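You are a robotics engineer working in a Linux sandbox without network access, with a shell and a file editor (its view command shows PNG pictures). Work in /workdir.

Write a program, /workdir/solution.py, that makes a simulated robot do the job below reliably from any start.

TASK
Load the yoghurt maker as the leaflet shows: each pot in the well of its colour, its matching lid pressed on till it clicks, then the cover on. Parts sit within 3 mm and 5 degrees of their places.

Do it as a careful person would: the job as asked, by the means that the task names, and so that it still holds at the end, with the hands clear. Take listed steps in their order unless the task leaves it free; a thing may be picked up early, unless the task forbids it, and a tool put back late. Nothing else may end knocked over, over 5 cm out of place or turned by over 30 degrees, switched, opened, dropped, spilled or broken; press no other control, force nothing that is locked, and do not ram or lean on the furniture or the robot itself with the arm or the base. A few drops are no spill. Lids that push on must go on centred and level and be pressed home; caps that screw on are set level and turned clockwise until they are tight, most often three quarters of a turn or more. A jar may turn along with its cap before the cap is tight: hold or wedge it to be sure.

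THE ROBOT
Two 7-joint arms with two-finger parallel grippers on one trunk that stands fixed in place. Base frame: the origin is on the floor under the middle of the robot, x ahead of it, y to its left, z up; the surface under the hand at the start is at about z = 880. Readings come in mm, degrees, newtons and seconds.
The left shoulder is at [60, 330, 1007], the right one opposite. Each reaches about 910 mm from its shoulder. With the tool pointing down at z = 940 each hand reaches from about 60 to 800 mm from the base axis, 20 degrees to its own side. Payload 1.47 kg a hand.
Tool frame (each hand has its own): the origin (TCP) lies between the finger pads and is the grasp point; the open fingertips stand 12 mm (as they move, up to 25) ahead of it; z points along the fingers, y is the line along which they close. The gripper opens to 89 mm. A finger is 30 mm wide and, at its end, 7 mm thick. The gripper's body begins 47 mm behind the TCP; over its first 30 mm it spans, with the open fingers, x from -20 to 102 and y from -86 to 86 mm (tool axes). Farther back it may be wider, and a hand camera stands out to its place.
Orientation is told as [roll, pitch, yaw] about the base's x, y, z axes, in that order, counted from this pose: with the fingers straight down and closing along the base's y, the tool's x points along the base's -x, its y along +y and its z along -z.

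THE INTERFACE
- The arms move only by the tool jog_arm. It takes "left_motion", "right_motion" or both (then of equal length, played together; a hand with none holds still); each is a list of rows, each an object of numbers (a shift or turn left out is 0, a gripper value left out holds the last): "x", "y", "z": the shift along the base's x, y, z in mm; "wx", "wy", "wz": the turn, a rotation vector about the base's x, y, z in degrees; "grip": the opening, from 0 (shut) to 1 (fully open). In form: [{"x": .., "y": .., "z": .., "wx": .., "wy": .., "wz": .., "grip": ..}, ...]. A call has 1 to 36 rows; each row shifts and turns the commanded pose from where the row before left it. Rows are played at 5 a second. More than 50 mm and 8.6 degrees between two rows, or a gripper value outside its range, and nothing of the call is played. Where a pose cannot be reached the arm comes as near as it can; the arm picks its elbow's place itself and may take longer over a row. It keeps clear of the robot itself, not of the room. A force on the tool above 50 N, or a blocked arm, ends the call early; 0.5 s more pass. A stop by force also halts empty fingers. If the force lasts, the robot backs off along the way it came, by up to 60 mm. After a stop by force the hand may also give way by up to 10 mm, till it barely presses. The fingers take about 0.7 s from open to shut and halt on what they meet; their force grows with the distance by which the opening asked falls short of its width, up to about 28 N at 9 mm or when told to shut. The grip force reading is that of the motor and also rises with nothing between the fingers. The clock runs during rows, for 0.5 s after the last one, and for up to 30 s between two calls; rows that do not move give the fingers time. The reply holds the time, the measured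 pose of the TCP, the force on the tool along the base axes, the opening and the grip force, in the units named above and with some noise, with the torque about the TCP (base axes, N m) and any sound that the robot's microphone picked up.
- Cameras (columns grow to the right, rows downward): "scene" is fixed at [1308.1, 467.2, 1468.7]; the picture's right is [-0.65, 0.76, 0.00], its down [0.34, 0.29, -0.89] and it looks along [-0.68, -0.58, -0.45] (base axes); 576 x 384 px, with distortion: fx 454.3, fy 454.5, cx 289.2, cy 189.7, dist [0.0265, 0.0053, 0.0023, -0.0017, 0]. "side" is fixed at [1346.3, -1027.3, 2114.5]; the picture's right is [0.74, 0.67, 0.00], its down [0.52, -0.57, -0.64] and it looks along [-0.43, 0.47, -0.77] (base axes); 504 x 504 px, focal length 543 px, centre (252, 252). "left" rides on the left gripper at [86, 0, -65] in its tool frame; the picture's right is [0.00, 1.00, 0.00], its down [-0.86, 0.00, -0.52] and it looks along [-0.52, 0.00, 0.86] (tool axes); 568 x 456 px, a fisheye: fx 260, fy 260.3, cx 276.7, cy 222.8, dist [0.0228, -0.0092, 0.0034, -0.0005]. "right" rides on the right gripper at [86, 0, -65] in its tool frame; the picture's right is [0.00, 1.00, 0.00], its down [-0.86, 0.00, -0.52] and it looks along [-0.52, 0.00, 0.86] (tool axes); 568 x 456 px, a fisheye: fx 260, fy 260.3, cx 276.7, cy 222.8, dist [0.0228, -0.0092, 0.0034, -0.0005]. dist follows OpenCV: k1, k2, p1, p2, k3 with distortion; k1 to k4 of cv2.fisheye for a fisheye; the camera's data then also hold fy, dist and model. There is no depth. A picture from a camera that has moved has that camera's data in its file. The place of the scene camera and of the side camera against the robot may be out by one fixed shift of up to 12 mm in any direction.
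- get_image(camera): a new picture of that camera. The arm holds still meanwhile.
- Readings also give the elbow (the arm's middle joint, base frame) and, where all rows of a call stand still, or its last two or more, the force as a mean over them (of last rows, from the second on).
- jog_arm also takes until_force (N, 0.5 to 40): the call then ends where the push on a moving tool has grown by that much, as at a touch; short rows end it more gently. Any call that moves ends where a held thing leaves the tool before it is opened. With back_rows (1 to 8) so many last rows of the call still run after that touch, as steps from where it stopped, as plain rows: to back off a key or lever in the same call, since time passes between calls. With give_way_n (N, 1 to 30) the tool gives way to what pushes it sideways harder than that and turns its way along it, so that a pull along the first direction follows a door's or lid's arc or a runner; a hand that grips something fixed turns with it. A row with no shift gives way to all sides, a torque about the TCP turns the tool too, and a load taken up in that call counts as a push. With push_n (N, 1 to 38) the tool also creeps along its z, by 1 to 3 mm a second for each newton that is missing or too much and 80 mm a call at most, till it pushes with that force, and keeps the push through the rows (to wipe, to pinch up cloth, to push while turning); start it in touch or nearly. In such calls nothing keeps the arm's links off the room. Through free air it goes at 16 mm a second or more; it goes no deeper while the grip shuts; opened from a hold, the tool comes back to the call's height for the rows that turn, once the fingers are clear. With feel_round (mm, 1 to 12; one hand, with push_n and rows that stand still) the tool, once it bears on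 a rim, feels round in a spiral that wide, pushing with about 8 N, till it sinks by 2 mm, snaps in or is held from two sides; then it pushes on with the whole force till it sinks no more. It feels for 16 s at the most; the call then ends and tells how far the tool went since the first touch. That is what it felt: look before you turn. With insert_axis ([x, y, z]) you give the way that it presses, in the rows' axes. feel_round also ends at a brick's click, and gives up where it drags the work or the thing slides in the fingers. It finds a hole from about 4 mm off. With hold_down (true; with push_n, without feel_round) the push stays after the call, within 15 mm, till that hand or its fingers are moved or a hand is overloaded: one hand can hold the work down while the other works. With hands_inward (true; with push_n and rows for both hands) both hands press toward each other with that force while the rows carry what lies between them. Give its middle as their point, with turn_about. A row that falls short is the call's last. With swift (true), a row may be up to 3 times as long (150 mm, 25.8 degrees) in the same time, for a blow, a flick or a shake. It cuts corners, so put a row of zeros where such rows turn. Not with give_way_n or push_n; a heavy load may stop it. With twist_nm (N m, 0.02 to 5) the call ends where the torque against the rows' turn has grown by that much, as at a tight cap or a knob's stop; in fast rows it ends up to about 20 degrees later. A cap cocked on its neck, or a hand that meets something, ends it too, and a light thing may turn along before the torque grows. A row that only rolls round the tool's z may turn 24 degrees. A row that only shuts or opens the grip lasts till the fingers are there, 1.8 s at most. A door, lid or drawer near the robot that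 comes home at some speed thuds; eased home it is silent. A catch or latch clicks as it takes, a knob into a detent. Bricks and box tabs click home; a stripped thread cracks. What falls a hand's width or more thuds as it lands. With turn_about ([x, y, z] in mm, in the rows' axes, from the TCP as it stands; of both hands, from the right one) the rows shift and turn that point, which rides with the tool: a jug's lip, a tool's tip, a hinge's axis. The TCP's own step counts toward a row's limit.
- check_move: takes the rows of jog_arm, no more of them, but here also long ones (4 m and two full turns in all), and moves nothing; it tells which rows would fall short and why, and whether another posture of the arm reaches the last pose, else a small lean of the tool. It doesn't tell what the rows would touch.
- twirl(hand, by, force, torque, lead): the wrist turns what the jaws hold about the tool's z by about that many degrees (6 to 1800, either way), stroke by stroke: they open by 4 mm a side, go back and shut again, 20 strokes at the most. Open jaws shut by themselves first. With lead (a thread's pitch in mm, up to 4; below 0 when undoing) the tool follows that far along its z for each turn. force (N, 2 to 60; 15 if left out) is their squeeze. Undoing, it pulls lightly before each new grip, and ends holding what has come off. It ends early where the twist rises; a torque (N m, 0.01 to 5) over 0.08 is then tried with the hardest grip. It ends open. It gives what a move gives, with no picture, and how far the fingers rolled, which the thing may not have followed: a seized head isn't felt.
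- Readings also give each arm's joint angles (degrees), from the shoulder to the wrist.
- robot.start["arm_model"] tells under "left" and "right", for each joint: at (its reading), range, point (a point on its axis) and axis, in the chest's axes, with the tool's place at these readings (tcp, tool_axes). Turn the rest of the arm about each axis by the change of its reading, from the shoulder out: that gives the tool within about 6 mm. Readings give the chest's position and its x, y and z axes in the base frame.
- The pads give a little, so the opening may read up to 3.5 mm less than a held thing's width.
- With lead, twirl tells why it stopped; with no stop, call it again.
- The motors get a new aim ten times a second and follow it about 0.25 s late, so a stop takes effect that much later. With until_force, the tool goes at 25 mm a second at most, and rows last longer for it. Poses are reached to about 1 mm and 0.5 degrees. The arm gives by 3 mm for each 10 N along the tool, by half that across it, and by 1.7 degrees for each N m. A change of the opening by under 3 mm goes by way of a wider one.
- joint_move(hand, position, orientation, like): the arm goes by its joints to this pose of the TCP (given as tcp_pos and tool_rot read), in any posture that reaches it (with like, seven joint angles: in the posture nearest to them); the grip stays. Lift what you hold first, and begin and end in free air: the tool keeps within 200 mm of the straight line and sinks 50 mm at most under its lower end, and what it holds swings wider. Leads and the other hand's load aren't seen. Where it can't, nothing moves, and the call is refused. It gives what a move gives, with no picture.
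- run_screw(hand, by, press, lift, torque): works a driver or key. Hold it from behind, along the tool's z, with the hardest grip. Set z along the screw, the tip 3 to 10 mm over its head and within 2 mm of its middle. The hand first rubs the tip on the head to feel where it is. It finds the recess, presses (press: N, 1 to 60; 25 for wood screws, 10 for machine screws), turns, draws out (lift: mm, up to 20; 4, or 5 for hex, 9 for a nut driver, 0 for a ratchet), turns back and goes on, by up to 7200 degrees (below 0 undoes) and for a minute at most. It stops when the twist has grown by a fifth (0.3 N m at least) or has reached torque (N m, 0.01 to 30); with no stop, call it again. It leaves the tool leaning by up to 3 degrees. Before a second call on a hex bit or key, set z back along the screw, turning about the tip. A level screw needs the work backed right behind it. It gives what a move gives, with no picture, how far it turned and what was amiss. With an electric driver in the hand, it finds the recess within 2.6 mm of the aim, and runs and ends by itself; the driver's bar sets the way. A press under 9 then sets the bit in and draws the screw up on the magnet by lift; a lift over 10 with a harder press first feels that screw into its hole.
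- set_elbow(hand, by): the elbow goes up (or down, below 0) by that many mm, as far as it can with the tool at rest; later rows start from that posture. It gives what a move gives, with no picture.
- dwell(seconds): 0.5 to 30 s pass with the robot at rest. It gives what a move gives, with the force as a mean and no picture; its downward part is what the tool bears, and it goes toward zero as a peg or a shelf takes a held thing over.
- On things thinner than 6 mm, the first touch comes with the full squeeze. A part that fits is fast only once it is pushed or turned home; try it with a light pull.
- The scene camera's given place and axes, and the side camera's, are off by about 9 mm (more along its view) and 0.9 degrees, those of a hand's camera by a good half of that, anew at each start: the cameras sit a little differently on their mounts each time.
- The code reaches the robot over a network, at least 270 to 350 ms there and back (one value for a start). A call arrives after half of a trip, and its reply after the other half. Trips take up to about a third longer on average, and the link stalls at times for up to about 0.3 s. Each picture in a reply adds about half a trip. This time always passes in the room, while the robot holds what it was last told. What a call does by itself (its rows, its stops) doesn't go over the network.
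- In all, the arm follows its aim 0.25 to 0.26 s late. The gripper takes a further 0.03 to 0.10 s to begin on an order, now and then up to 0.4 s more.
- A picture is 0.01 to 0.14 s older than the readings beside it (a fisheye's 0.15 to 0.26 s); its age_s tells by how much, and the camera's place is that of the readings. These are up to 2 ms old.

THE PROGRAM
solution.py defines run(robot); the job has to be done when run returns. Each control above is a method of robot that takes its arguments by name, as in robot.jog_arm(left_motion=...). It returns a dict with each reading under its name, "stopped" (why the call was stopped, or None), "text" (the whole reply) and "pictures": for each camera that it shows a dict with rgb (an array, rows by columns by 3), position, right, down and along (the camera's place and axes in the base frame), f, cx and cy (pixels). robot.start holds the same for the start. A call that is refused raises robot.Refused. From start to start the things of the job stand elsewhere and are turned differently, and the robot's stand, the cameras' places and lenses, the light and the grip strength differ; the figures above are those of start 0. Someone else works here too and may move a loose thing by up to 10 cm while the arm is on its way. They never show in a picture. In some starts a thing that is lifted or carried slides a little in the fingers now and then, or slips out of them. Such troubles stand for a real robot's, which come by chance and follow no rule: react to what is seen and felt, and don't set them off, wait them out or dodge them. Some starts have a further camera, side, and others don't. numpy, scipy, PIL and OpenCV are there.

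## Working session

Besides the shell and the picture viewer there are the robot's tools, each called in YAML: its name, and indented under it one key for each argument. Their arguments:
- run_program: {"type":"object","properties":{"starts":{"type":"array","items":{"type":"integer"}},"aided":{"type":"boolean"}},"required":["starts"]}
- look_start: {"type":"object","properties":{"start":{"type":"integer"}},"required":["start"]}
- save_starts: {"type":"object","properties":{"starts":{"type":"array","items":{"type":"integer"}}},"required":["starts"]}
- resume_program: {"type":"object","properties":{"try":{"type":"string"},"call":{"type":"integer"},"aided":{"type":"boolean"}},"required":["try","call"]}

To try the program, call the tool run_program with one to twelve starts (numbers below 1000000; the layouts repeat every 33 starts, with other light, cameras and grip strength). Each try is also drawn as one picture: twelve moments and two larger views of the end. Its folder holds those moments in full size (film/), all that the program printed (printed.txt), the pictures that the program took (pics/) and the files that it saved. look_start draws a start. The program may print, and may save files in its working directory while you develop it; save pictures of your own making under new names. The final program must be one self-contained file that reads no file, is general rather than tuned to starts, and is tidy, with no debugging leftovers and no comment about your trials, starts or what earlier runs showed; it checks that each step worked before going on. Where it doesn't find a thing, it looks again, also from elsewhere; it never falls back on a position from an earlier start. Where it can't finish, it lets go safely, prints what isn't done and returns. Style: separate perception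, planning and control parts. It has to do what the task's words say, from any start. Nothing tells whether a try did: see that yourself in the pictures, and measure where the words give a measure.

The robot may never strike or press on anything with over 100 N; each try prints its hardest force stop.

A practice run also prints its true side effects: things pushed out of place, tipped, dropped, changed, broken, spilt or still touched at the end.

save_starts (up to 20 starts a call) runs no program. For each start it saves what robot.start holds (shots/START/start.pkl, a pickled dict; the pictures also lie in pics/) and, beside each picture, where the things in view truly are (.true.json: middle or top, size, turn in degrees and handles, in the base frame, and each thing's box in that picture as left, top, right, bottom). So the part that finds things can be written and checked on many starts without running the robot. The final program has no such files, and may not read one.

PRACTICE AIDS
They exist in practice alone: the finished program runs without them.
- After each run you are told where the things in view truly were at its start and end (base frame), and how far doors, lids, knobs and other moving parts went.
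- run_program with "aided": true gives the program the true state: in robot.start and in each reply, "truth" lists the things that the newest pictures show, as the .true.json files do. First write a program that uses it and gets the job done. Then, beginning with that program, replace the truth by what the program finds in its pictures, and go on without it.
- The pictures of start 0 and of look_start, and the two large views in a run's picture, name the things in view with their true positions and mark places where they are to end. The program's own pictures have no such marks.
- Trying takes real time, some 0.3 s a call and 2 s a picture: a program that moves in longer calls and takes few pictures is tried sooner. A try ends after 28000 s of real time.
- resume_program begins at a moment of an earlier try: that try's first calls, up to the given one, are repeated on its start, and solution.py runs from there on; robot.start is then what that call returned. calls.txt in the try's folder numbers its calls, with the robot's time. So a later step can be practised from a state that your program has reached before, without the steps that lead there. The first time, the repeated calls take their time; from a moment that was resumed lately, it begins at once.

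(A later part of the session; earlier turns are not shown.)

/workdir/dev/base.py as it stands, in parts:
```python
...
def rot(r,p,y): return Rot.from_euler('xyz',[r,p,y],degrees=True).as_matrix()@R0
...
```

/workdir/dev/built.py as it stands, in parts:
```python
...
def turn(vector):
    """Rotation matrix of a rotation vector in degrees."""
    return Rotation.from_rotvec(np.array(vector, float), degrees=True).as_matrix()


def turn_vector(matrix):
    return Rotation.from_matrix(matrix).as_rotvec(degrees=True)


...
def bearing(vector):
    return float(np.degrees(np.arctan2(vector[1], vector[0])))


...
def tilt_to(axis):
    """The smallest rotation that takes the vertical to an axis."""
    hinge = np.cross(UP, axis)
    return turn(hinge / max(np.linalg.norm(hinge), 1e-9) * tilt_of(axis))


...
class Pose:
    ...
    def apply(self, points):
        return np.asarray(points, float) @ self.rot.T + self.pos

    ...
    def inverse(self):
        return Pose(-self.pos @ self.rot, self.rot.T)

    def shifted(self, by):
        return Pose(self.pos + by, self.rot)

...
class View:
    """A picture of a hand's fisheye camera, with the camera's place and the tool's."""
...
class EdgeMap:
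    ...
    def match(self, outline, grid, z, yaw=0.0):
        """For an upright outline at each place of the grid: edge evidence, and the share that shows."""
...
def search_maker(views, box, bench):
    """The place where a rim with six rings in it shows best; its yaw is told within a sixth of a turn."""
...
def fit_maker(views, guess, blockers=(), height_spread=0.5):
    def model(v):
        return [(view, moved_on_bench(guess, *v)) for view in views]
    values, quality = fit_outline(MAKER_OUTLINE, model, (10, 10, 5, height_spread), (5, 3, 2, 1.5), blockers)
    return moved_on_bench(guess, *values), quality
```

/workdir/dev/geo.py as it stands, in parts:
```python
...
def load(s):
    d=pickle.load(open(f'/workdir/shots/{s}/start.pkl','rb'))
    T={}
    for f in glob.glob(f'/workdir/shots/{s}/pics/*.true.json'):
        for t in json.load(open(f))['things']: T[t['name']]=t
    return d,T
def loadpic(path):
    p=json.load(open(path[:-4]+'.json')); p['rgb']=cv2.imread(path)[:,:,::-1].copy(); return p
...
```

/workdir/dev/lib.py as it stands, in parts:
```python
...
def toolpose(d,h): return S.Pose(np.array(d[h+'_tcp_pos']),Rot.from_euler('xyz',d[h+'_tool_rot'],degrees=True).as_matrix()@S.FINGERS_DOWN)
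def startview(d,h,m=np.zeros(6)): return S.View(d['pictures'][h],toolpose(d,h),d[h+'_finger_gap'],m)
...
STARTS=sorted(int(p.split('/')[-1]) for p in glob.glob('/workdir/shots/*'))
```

View /workdir/v/m.png

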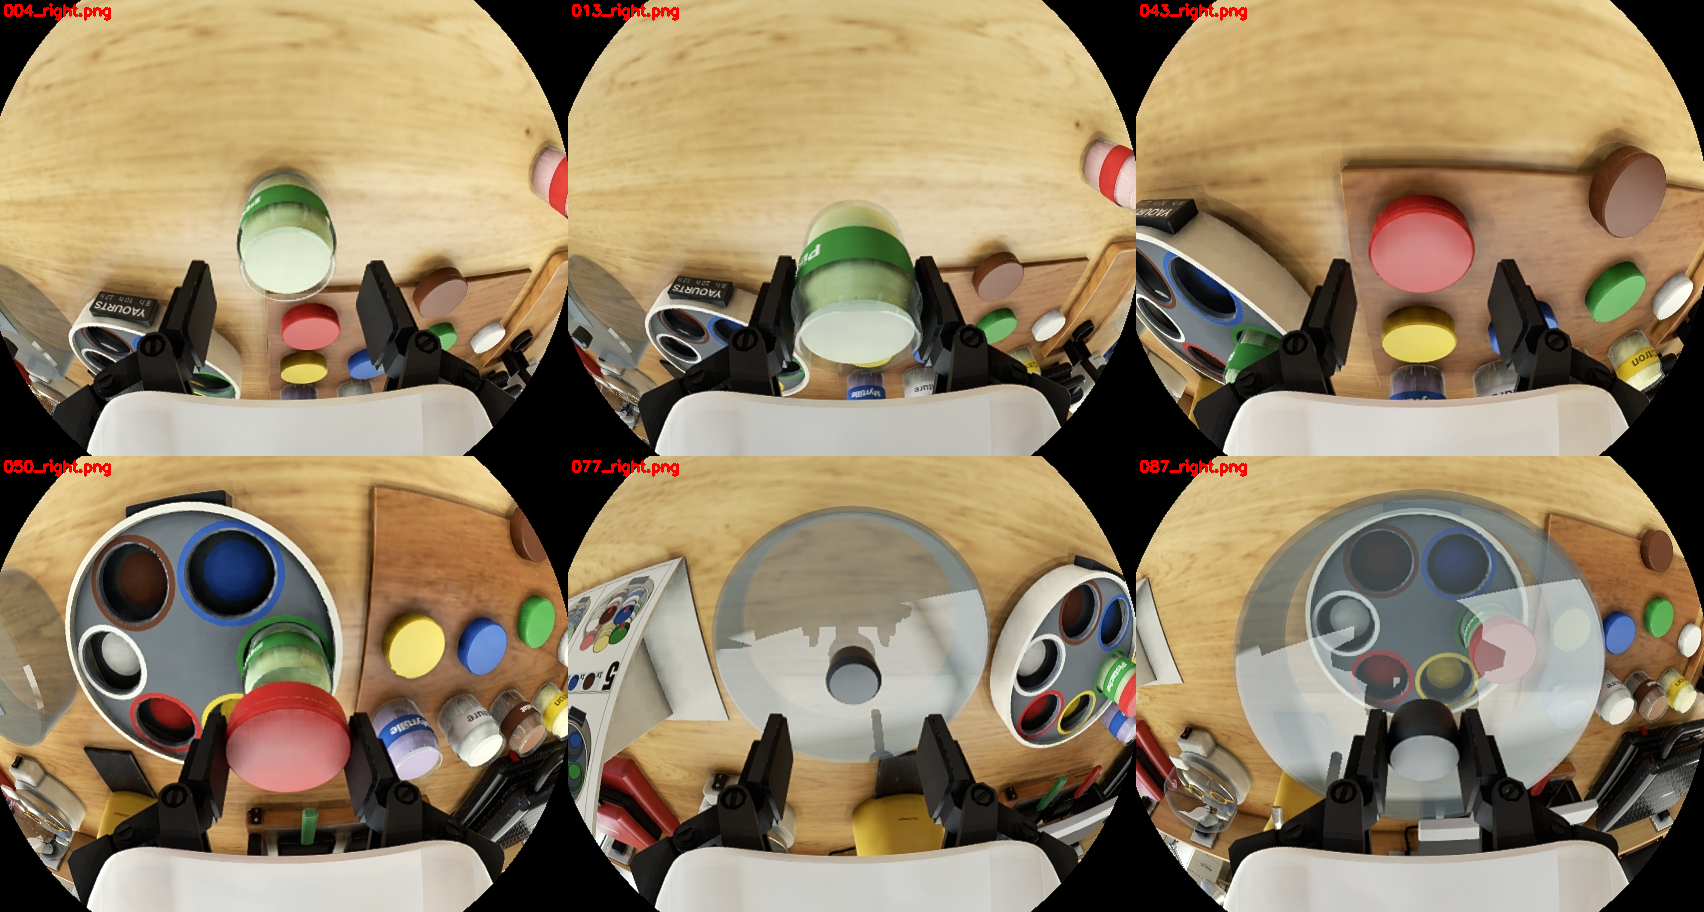

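```bash
cd /workdir; python3 - <<'E'
import sys; sys.path.insert(0,'dev')
from lib import *
d,T=load(0)
import pprint; pprint.pprint(d['arm_model']['right'],width=200,compact=True)
for s in STARTS:
    d,T=load(s); p=d['pictures']['right']; v=startview(d,'right'); o=v.tool.inverse()*v.told
    if s<6 or s>32: print(s,d['chest position'],d['arm_model']['right']['joints'][1]['point'] if 'joints' in d['arm_model']['right'] else '',o.pos,S.turn_vector(o.rot),p['f'],p['rgb'].shape)
E
grep -n "until_force\|stopped\|commanded" runs/005_start0/printed.txt | cut -c1-700 | head -5; grep -h "check_move\|short" runs/00[34]*/printed.txt | cut -c1-900 | head -5
```

```text
{'at': [108.22, -36.75, -79.95, 90.51, -36.31, 95.52, -153.32],
 'axis': [[0.0, 0.0, 1.0], [-0.9498, -0.3127, 0.0], [0.1871, -0.5683, 0.8013], [-0.4125, 0.6948, 0.5891], [0.8899, 0.4458, 0.0973], [-0.4479, 0.8941, -0.0003], [0.0012, 0.0003, -1.0]],
 'point': [[60.0, -330.0, 0.0], [60.0, -330.0, 0.0], [114.8, -496.5, 234.8], [161.6, -473.4, 240.3], [481.5, -364.4, 335.8], [481.5, -364.4, 335.8], [549.6, -330.4, 238.8]],
 'range': [[-175.0, 175.0], [-116.0, 118.0], [-175.0, 175.0], [-3.0, 181.0], [-175.0, 175.0], [-95.0, 178.0], [-175.0, 175.0]],
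 'slides': [False, False, False, False, False, False, False],
 'tcp': [549.8, -330.3, 89.0],
 'tool_axes': [[-1.0, 0.0013, -0.0012], [0.0013, 1.0, 0.0003], [0.0012, 0.0003, -1.0]]}
0 [0.0, -0.1, 1007.0]  [ 86.19   0.45 -65.55] [-24.45 -24.36  87.53] 260.0 (456, 568, 3)
1 [0.1, 0.1, 1007.1]  [ 86.7   0.  -65.8] [-24.39 -24.45  87.59] 260.0 (456, 568, 3)
2 [-0.2, -0.1, 1007.0]  [ 87.39   0.4  -65.55] [-24.43 -24.39  87.61] 260.0 (456, 568, 3)
3 [-0.1, 0.0, 1007.0]  [ 86.5    0.85 -66.1 ] [-24.49 -24.25  87.61] 260.0 (456, 568, 3)
4 [-0.1, -0.1, 1006.8]  [ 86.1  -0.7 -65.7] [-24.43 -24.44  87.55] 260.0 (456, 568, 3)
5 [0.1, 0.1, 1007.2]  [ 85.9  -0.1 -65.7] [-24.42 -24.44  87.5 ] 260.0 (456, 568, 3)
33 [0.1, 0.1, 1007.0]  [ 86.29  -0.35 -65.25] [-24.39 -24.3   87.66] 260.0 (456, 568, 3)
34 [-0.1, 0.0, 1007.1]  [ 86.5  -0.5 -66. ] [-24.32 -24.25  87.53] 260.0 (456, 568, 3)
35 [0.1, 0.1, 1006.9]  [ 86.3   0.4 -66.1] [-24.42 -24.35  87.6 ] 260.0 (456, 568, 3)
76 [-0.1, -0.0, 1007.0]  [ 85.8   0.4 -65.7] [-24.26 -24.36  87.63] 260.0 (456, 568, 3)
111 [0.0, -0.0, 1007.1]  [ 85.6  -0.3 -65.6] [-24.33 -24.43  87.5 ] 260.0 (456, 568, 3)
1002 [-0.0, -0.2, 1007.0]  [ 86.    0.1 -65.4] [-24.4  -24.39  87.56] 260.0 (456, 568, 3)
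5010 [-0.0, 0.0, 1007.2]  [ 87.1  -0.1 -65.7] [-24.38 -24.39  87.49] 260.0 (456, 568, 3)
70012 [-0.1, 0.0, 1007.0]  [ 86.4   -0.25 -65.9 ] [-24.45 -24.46  87.61] 260.0 (456, 568, 3)
20:34 19.0 r [ 608.8 -111.1  975.6] [608.8, -111.1, 975.6] [0.1, 0.2, -2.3] F [-1.0, -1.6, -1.0] T [-0.02, 0.01, 0.03] gap 55.2 28.1 {'until_force': 4} ["stopped in row 6 (right hand): the force on the tool changed by as much as was asked; the commanded pose now lies on the row's line, as far along as the tool got"] []
23:38 21.1 r [ 610.1 -111.2  976.4] [610.1, -111.2, 976.4] [0.1, 0.3, -2.3] F [-2.0, 0.7, -0.7] T [0.0, -0.01, 0.0] gap 55.2 27.7 {'until_force': 2} ["stopped in row 4 (right hand): the force on the tool changed by as much as was asked; the commanded pose now lies on the row's line, as far along as the tool got"] []
26:46 26.4 r [ 606.7 -111.8  965.6] [606.7, -111.8, 965.6] [0.1, -0.5, -2.8] F [1.0, -0.2, -2.6] T [0.0, 0.0, 0.0] gap 55.2 28.1 {'until_force': 2} ["stopped in row 9 (right hand): the force on the tool changed by as much as was asked; the commanded pose now lies on the row's line, as far along as the tool got"] []
29:53 30.5 r [ 608.4 -110.9  966.1] [608.4, -110.9, 966.1] [-0.3, -0.1, -2.3] F [-0.1, -0.2, -1.5] T [-0.01, 0.02, 0.04] gap 55.2 27.7 {'until_force': 2} ["stopped in row 4 (right hand): the force on the tool changed by as much as was asked; the commanded pose now lies on the row's line, as far along as the tool got"] []
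32:60 35.0 r [ 609.3 -112.5  965.5] [609.3, -112.5, 965.5] [0.0, 0.3, -2.3] F [-0.8, 0.5, -1.1] T [0.04, 0.03, 0.03] gap 55.2 28.1 {'until_force': 2} ["stopped in row 6 (right hand): the force on the tool changed by as much as was asked; the commanded pose now lies on the row's line, as far along as the tool got"] []
4.2 right [408.1, -661.9, 1199.1] [0.1, -17.7, 0.0] F [-0.9, 0.3, 0.2] T [0.0, 0.02, 0.01] gap 88.7 0.1 J [98.0, -82.0, -23.5, 82.3, -90.7, 139.1, -175.6] None [] ['right hand out of reach, approached as far as the arm can: row 3 (row 3: joint 7 at its end (1 is at the shoulder); short by 17.0 mm and 5.0 degrees)', "right joints allow a turn about the tool's z of: [350.0, 0.0]"]
5.8 right [415.0, -667.8, 1195.0] [0.5, -21.0, -0.9] F [0.3, 0.7, 1.1] T [-0.03, 0.01, -0.01] gap 88.7 0.1 J [100.1, -86.0, -19.9, 85.1, -95.2, 139.1, -175.4] None [] ['right hand out of reach, approached as far as the arm can: row 1 (row 1: joint 7 at its end (1 is at the shoulder); short by 11.0 mm and 3.0 degrees)', "right joints allow a turn about the tool's z of: [340.0, 0.0]"]
7.6 right [415.2, -671.4, 1193.5] [0.9, -21.3, -1.1] F [0.3, 0.1, 0.2] T [0.04, 0.0, -0.02] gap 88.7 0.1 J [93.9, -83.6, -26.3, 84.8, -88.0, 132.6, -175.4] None [] ['right hand out of reach, approached as far as the arm can: row 1 (row 1: joint 7 at its end (1 is at the shoulder); short by 38.0 mm and 5.0 degrees)', "right joints allow a turn about the tool's z of: [350.0, 0.0]"]
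right hand would fall short: row 1 (row 1: joint 1 at its end (1 is at the shoulder); short by 187.0 mm and 0.0 degrees; no clear posture reaches the last pose from here)
86.8 left [405.8, 167.3, 1140.1] [-5.8, -42.8, -72.2] F [-0.4, -0.3, -1.3] T [0.01, -0.01, -0.03] gap 88.7 0.1 J [127.4, -105.2, -33.6, 125.6, -62.6, 100.6, -175.4] stopped in row 13 (left hand): the arm was blocked; the commanded pose is now the measured one [] ['left hand out of reach, approached as far as the arm can: row 12 (row 12: joint 2, 7 at its end (1 is at the shoulder); short by 5.0 mm and 3.0 degrees)', "left joints allow a turn about the tool's z of: [0.0, -360.0]", 'the left forearm leant on something, up to 77 N', 'stops so far: 1', 'stopped in row 13 (left hand): the arm was blocked; the commanded pose is now the measured one']
```

```bash
cd /workdir; sed -n 1,12p runs/005_start0/printed.txt | cut -c1-300; cat runs/005_start0/calls.txt | head -20 | cut -c1-200; cat runs/005_start0/pics/004_right.json; grep -n "snap" runs/005_start0/printed.txt | cut -c1-500; sed -n '/left_motion/p' runs/003_start0/calls.txt | head -3
```

```text
2 2.4 r [ 397.  -25. 1000.] [397.0, -25.8, 1000.5] [-0.2, 0.0, -0.2] F [-0.1, 0.6, 0.5] T [0.02, 0.06, -0.01] gap 70.9 0.0 {} [] []
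5 pic right
    pistachio yoghurt pot [397.0, -25.0, 916.0] 0 [880.0, 952.0]
6 3.9 r [397. -25. 980.] [397.2, -25.0, 980.6] [-0.1, 0.0, 0.0] F [0.9, -0.4, -0.1] T [0.02, 0.01, 0.0] gap 70.9 0.1 {} [] []
8 pic right
    pistachio yoghurt pot [397.0, -25.0, 916.0] 0 [880.0, 952.0]
9 5.5 r [397. -25. 980.] [397.6, -25.1, 980.9] [0.0, -0.1, -0.1] F [0.0, -0.4, 0.0] T [-0.02, -0.01, 0.02] gap 70.9 0.2 {} [] []
11 6.9 r [397.  -25.  935.6] [397.0, -25.1, 935.9] [0.0, -0.1, -0.1] F [0.5, -0.1, 0.3] T [0.0, -0.03, 0.02] gap 70.9 0.1 {} [] []
13 8.7 r [397.  -25.  935.6] [396.7, -24.9, 936.0] [0.0, -0.1, 0.0] F [-0.2, -0.3, 0.3] T [0.0, 0.02, -0.01] gap 55.2 28.3 {} [] []
15 pic right
    pistachio yoghurt pot [397.0, -25.0, 916.0] 0 [880.0, 952.0]
17 10.8 r [ 397.  -25. 1005.] [397.5, -24.9, 1005.2] [0.0, 0.0, -0.1] F [-0.3, 0.1, -1.7] T [0.02, 0.0, 0.03] gap 55.2 27.4 {} [] []
1 2.4 s jog_arm
2 2.7 s get_image
3 3.9 s jog_arm
4 4.3 s get_image
5 5.5 s jog_arm
6 6.9 s jog_arm
7 8.7 s jog_arm
8 9.0 s get_image
9 10.8 s jog_arm
10 12.3 s jog_arm
11 12.6 s get_image
12 15.4 s jog_arm
13 15.7 s get_image
14 17.0 s jog_arm
15 19.0 s jog_arm
16 19.3 s get_image
17 21.1 s jog_arm
18 22.6 s jog_arm
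19 23.8 s jog_arm
20 26.4 s jog_arm
{"position": [311.3, -24.7, 1046.3], "right": [0.0006, 1.0, 0.0003], "down": [0.8548, -0.0007, 0.519], "along": [0.519, -0.0001, -0.8548], "f": 260.0, "cx": 276.7, "cy": 222.8, "fy": 260.3, "dist": [0.0228, -0.0092, 0.0034, -0.0005], "model": "fisheye", "age_s": 0.212}63:121 69.3 r [ 608.3 -112.1  985.2] [608.9, -111.7, 988.5] [0.1, -0.4, -2.6] F [-1.7, -1.2, 5.6] T [-0.11, 0.0, -0.04] gap 57.8 27.4 {} ['heard: snap'] ['heard']
```

```bash
cd /workdir; python3 - <<'E'
import sys,re; sys.path.insert(0,'dev')
from lib import *
import os
for run in ('004','005'):
    calls=[l.split() for l in open(f'runs/{run}_start0/calls.txt')]
    lines=[l for l in open(f'runs/{run}_start0/printed.txt')]
    last=None; n=0
    rd={}
    for l in lines:
        m=re.match(r'\d+ ([\d.]+) r \[.*?\] (\[.*?\]) (\[.*?\]) F',l)
        if m: rd[float(m[1])]=(eval(m[2]),eval(m[3]))
    O=[]
    for i,c in enumerate(calls):
        f=f'runs/{run}_start0/pics/{int(c[0]):03d}_right.png'
        if os.path.exists(f) and float(calls[i-1][1]) in rd:
            p=loadpic(f); pos,rpy=rd[float(calls[i-1][1])]
            t=toolpose({'r_tcp_pos':pos,'r_tool_rot':rpy},'r'); v=S.View(p,t,88,np.zeros(6)); o=t.inverse()*v.told
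            O.append(np.r_[o.pos,S.turn_vector(o.rot)]); print(run,c[0],rpy,O[-1])
    if O: print(np.mean(O,0),np.std(O,0))
O=[]
for s in STARTS:
    d,T=load(s)
    for h in ('left','right'):
        v=startview(d,h); o=v.tool.inverse()*v.told; O.append(np.r_[o.pos,S.turn_vector(o.rot)])
print(np.mean(O,0),np.std(O,0)); print(v.told.rot.T@v.tool.rot)
E
head -5 runs/004_start0/printed.txt | cut -c1-250
```

```text
005 2 [-0.2, 0.0, -0.2] [ 86.5    0.27 -66.3  -24.67 -24.27  87.44]
005 4 [-0.1, 0.0, 0.0] [ 85.9    0.19 -65.7  -24.58 -24.42  87.62]
005 13 [0.0, 0.2, -2.3] [301.8   75.46 -64.45 -25.05 -23.98  85.33]
005 15 [0.1, 0.2, -2.3] [ 86.04  -0.4  -84.   -24.4  -24.44  87.56]
005 19 [0.1, 0.3, -2.3] [ 87.84   0.9  -64.84 -24.46 -24.53  87.55]
005 43 [0.2, -0.3, -2.6] [177.64 107.67  -4.55 -24.78 -23.93  85.16]
005 46 [0.2, -0.2, -2.6] [176.67 108.43  19.46 -24.87 -24.04  85.17]
005 50 [0.2, -0.2, -2.6] [ 85.71  -0.67 -95.3  -24.45 -24.48  87.53]
005 52 [0.2, -0.3, -2.6] [ 86.66   0.23 -81.25 -24.39 -24.4   87.53]
005 56 [0.1, -0.7, -2.6] [ 86.36  -0.13 -75.46 -24.15 -24.02  87.64]
005 77 [0.2, 0.3, 0.2] [ 102.13 -259.33   -5.97  -24.86  -24.9    87.98]
[123.93   2.97 -53.49 -24.61 -24.31  86.96] [65.8  93.52 36.27  0.25  0.28  1.07]
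[ 86.28  -0.1  -65.27 -24.41 -24.38  87.57] [0.45 0.39 0.58 0.06 0.06 0.06]
[[-0.    1.   -0.  ]
 [-0.86 -0.   -0.52]
 [-0.52 -0.    0.86]]
1.6 right [640.0, -182.9, 1051.1] [0.0, 0.1, -0.2] F [-0.1, 0.6, 0.7] T [0.02, 0.06, -0.01] gap 88.7 0.1 J [153.6, -45.6, -104.9, 65.9, -44.0, 96.9, -143.6] None [] ["right joints allow a turn about the tool's z of: [330.0, -30.0]"]
pic right ['stopped', 'text', 'taken', 'pictures']
3.4 right [665.0, -185.5, 988.7] [0.0, 0.0, -0.1] F [0.6, 0.3, -0.1] T [0.0, 0.03, -0.01] gap 88.7 0.0 J [154.1, -51.1, -107.3, 68.5, -48.0, 90.8, -143.2] None [] ["right joints allow a turn about the tool's z of: [330.0, -30.0]"]
pic right 
5.9 right [632.1, -211.8, 1030.3] [0.1, -0.2, -44.6] F [0.2, 0.0, -0.4] T [0.0, 0.01, 0.0] gap 88.7 0.0 J [145.8, -40.1, -108.1, 76.4, -38.0, 89.0, -102.1] None [] ["right joints allow a turn about the tool's z of: [290.0, -80.0]"]
```

```bash
cd /workdir; cat > src/p3_plan.py <<'E'

# ======================================================================================
# Planning
# ======================================================================================

def tool_rotation(yaw, lean=(0.0, 0.0)):
    """Fingers down, leant by a rotation vector in the hand's own level axes, then turned by yaw."""
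    return turn(UP * yaw) @ turn([lean[0], lean[1], 0.0]) @ FINGERS_DOWN


def yaw_and_lean(rot):
    upright = rot @ FINGERS_DOWN
    tilt = tilt_to(upright[:, 2])
    spin = tilt.T @ upright
    return bearing(spin[:, 0]), (turn_vector(tilt) @ spin)[:2]


@dataclass
class Shoulder:
    """What one arm can reach. Swing is the wrist's roll, counted from its end stop."""
    pos: np.ndarray

    SPAN, WRIST_BACK, WRIST_ASIDE = 648.8, 247.0, 76.0
    SWINGS = (15.0, 270.0)

    @property
    def side(self):
        return -np.sign(self.pos[1])

    def swing(self, pose):
        return (self.side * (bearing(pose.pos - self.pos) - yaw_and_lean(pose.rot)[0]) + 30.0) % 360.0 - 30.0

    def yaw_for(self, point, swing):
        return bearing(point - self.pos) - self.side * swing

    def tool_at(self, point, swing, lean=(0.0, 0.0)):
        point = np.asarray(point, float)
        return Pose(point, tool_rotation(self.yaw_for(point, swing), lean))

    def slack(self, pose):
        """How much farther the arm could stretch."""
        arm = pose.pos - self.WRIST_BACK * pose.axis - self.pos
        along = arm @ pose.axis
        return self.SPAN - np.hypot(along, np.linalg.norm(arm - along * pose.axis) - self.WRIST_ASIDE)

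    def drawn_in(self, point, distance):
        """The point, brought to within a level distance of the shoulder."""
        offset = (point - self.pos) * [1, 1, 0]
        return point - offset * max(0.0, 1.0 - distance / np.linalg.norm(offset))

    def route(self, start, end, step, turn_step=8.0):
        """Poses along a straight line, turning the way round that avoids the wrist's end stop."""
        ends = [np.r_[pose.pos, self.yaw_for(pose.pos, self.swing(pose)), yaw_and_lean(pose.rot)[1]]
                for pose in (start, end)]
        change = ends[1] - ends[0]
        turning = abs(change[3]) + np.linalg.norm(change[4:])
        count = int(np.ceil(max(np.linalg.norm(change[:3]) / step, turning / turn_step, 1.0)))
        return [Pose(v[:3], tool_rotation(v[3], v[4:])) for v in np.linspace(*ends, count + 1)[1:]]
E
cat > src/p4_move.py <<'E'

# ======================================================================================
# Control
# ======================================================================================

class Arm:
    """One arm with its gripper and camera. aim is the pose that the arm was last told."""

    MOST_ROWS = 36

    def __init__(self, robot, name):
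        self.robot, self.name, self.reading = robot, name, robot.start
        chest = Pose(np.array(robot.start["chest position"]), np.array(robot.start["chest axes"]).T)
        self.shoulder = Shoulder(chest.apply(robot.start["arm_model"][name]["point"][1]))
        self.aim = self.pose
        self.mount = np.zeros(6)

    def read(self, what):
        return np.array(self.reading[f"{self.name}_{what}"], float)

    @property
    def pose(self):
        rot = Rotation.from_euler("xyz", self.read("tool_rot"), degrees=True).as_matrix()
        return Pose(self.read("tcp_pos"), rot @ FINGERS_DOWN)

    @property
    def gap(self):
        return float(self.read("finger_gap"))

    def view_of(self, picture):
        return View(picture, self.pose, self.gap, self.mount)

    def look(self):
        return self.view_of(self.robot.get_image(camera=self.name)["pictures"][self.name])

    def jog(self, rows, **options):
        self.reading = self.robot.jog_arm(**{f"{self.name}_motion": rows}, **options)
        return self.reading["stopped"] is None and "out of reach" not in self.reading["text"]

    def move(self, *targets, step=40.0, gap=None, **options):
        """Go through the targets on straight lines; False if something ended the move early."""
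        path = [self.aim]
        for target in targets:
            path += self.shoulder.route(path[-1], target, step)
        path.append(path[-1])
        grip = {} if gap is None else {"grip": min(gap / FULL_OPENING, 1.0)}
        for first in range(0, len(path) - 1, self.MOST_ROWS):
            part = path[first:first + self.MOST_ROWS + 1]
            shifts = [np.r_[b.pos - a.pos, turn_vector(b.rot @ a.rot.T)].tolist() for a, b in zip(part, part[1:])]
            if not self.jog([dict(zip(("x", "y", "z", "wx", "wy", "wz"), s), **grip) for s in shifts], **options):
                self.aim = self.pose
                return False
            self.aim = part[-1]
        return True
E
cat > dev/job_survey.py <<'E'

import pickle, time
def run(robot):
    L, R = Arm(robot, "left"), Arm(robot, "right")
    saved = []
    def look(arm, tag):
        v = arm.look()
        saved.append(dict(tag=tag, arm=arm.name, picture=dict(v.picture), pos=v.tool.pos, rot=v.tool.rot, gap=v.gap))
        o = v.tool.inverse() * v.told
        print(tag, arm.name[0], round(arm.reading['clock'],1), np.round(arm.pose.pos - arm.aim.pos, 1), 'off', np.round(o.pos, 1), 'J', arm.read('joint angles').round().tolist(), 'el', arm.read('elbow').round().tolist(), arm.reading['stopped'], 'out of reach' in arm.reading['text'])
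        return v
    Z = 1140.
    for a in (L, R):
        saved.append(dict(tag='start', arm=a.name, picture=dict(robot.start['pictures'][a.name]), pos=a.pose.pos, rot=a.pose.rot, gap=a.gap))
    L.move(L.shoulder.tool_at((380, 300, Z), 25)); look(L, 'survey')
    rv = []
    for p in ((380, -400), (380, -130), (540, -70)):
        R.move(R.shoulder.tool_at((*p, Z), 25)); rv.append(look(R, 'survey'))
    t = time.process_time()
    maker = search_maker(rv, (350, 780, -520, 100), 880.)
    maker, q = fit_maker(rv, maker); print('maker', maker.pos.round(1), round(q, 2), round(time.process_time() - t, 1))
    over = R.shoulder.drawn_in(maker.pos, 540)
    for z, swing, lean in ((1060, 20, (0, 0)), (1090, 110, (0, 20)), (1090, 110, (0, -20)), (1060, 200, (0, 0))):
        pose = R.shoulder.tool_at((*over[:2], z), swing, lean)
        pose = pose.shifted(-(z - 924) * pose.axis * [1, 1, 0])
        R.move(pose); look(R, 'calib')
    for i in range(3):
        R.jog([dict(z=0.)] * 2); look(R, 'still')
    R.move(R.shoulder.tool_at((380, -330, Z), 25))
    near = L.shoulder.drawn_in(maker.pos, 570)
    for p, swing in (((540, 230, Z), 25), ((540, 60, Z), 25), ((*near[:2], 1100), 20), ((*near[:2], 1100), 100), ((380, 60, Z), 25)):
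        L.move(L.shoulder.tool_at(p, swing)); look(L, 'survey')
    pickle.dump(saved, open('views.pkl', 'wb'))
E
cat src/p*.py dev/job_survey.py > solution.py; python3 -c "import solution"
```

```text
(no output)
```

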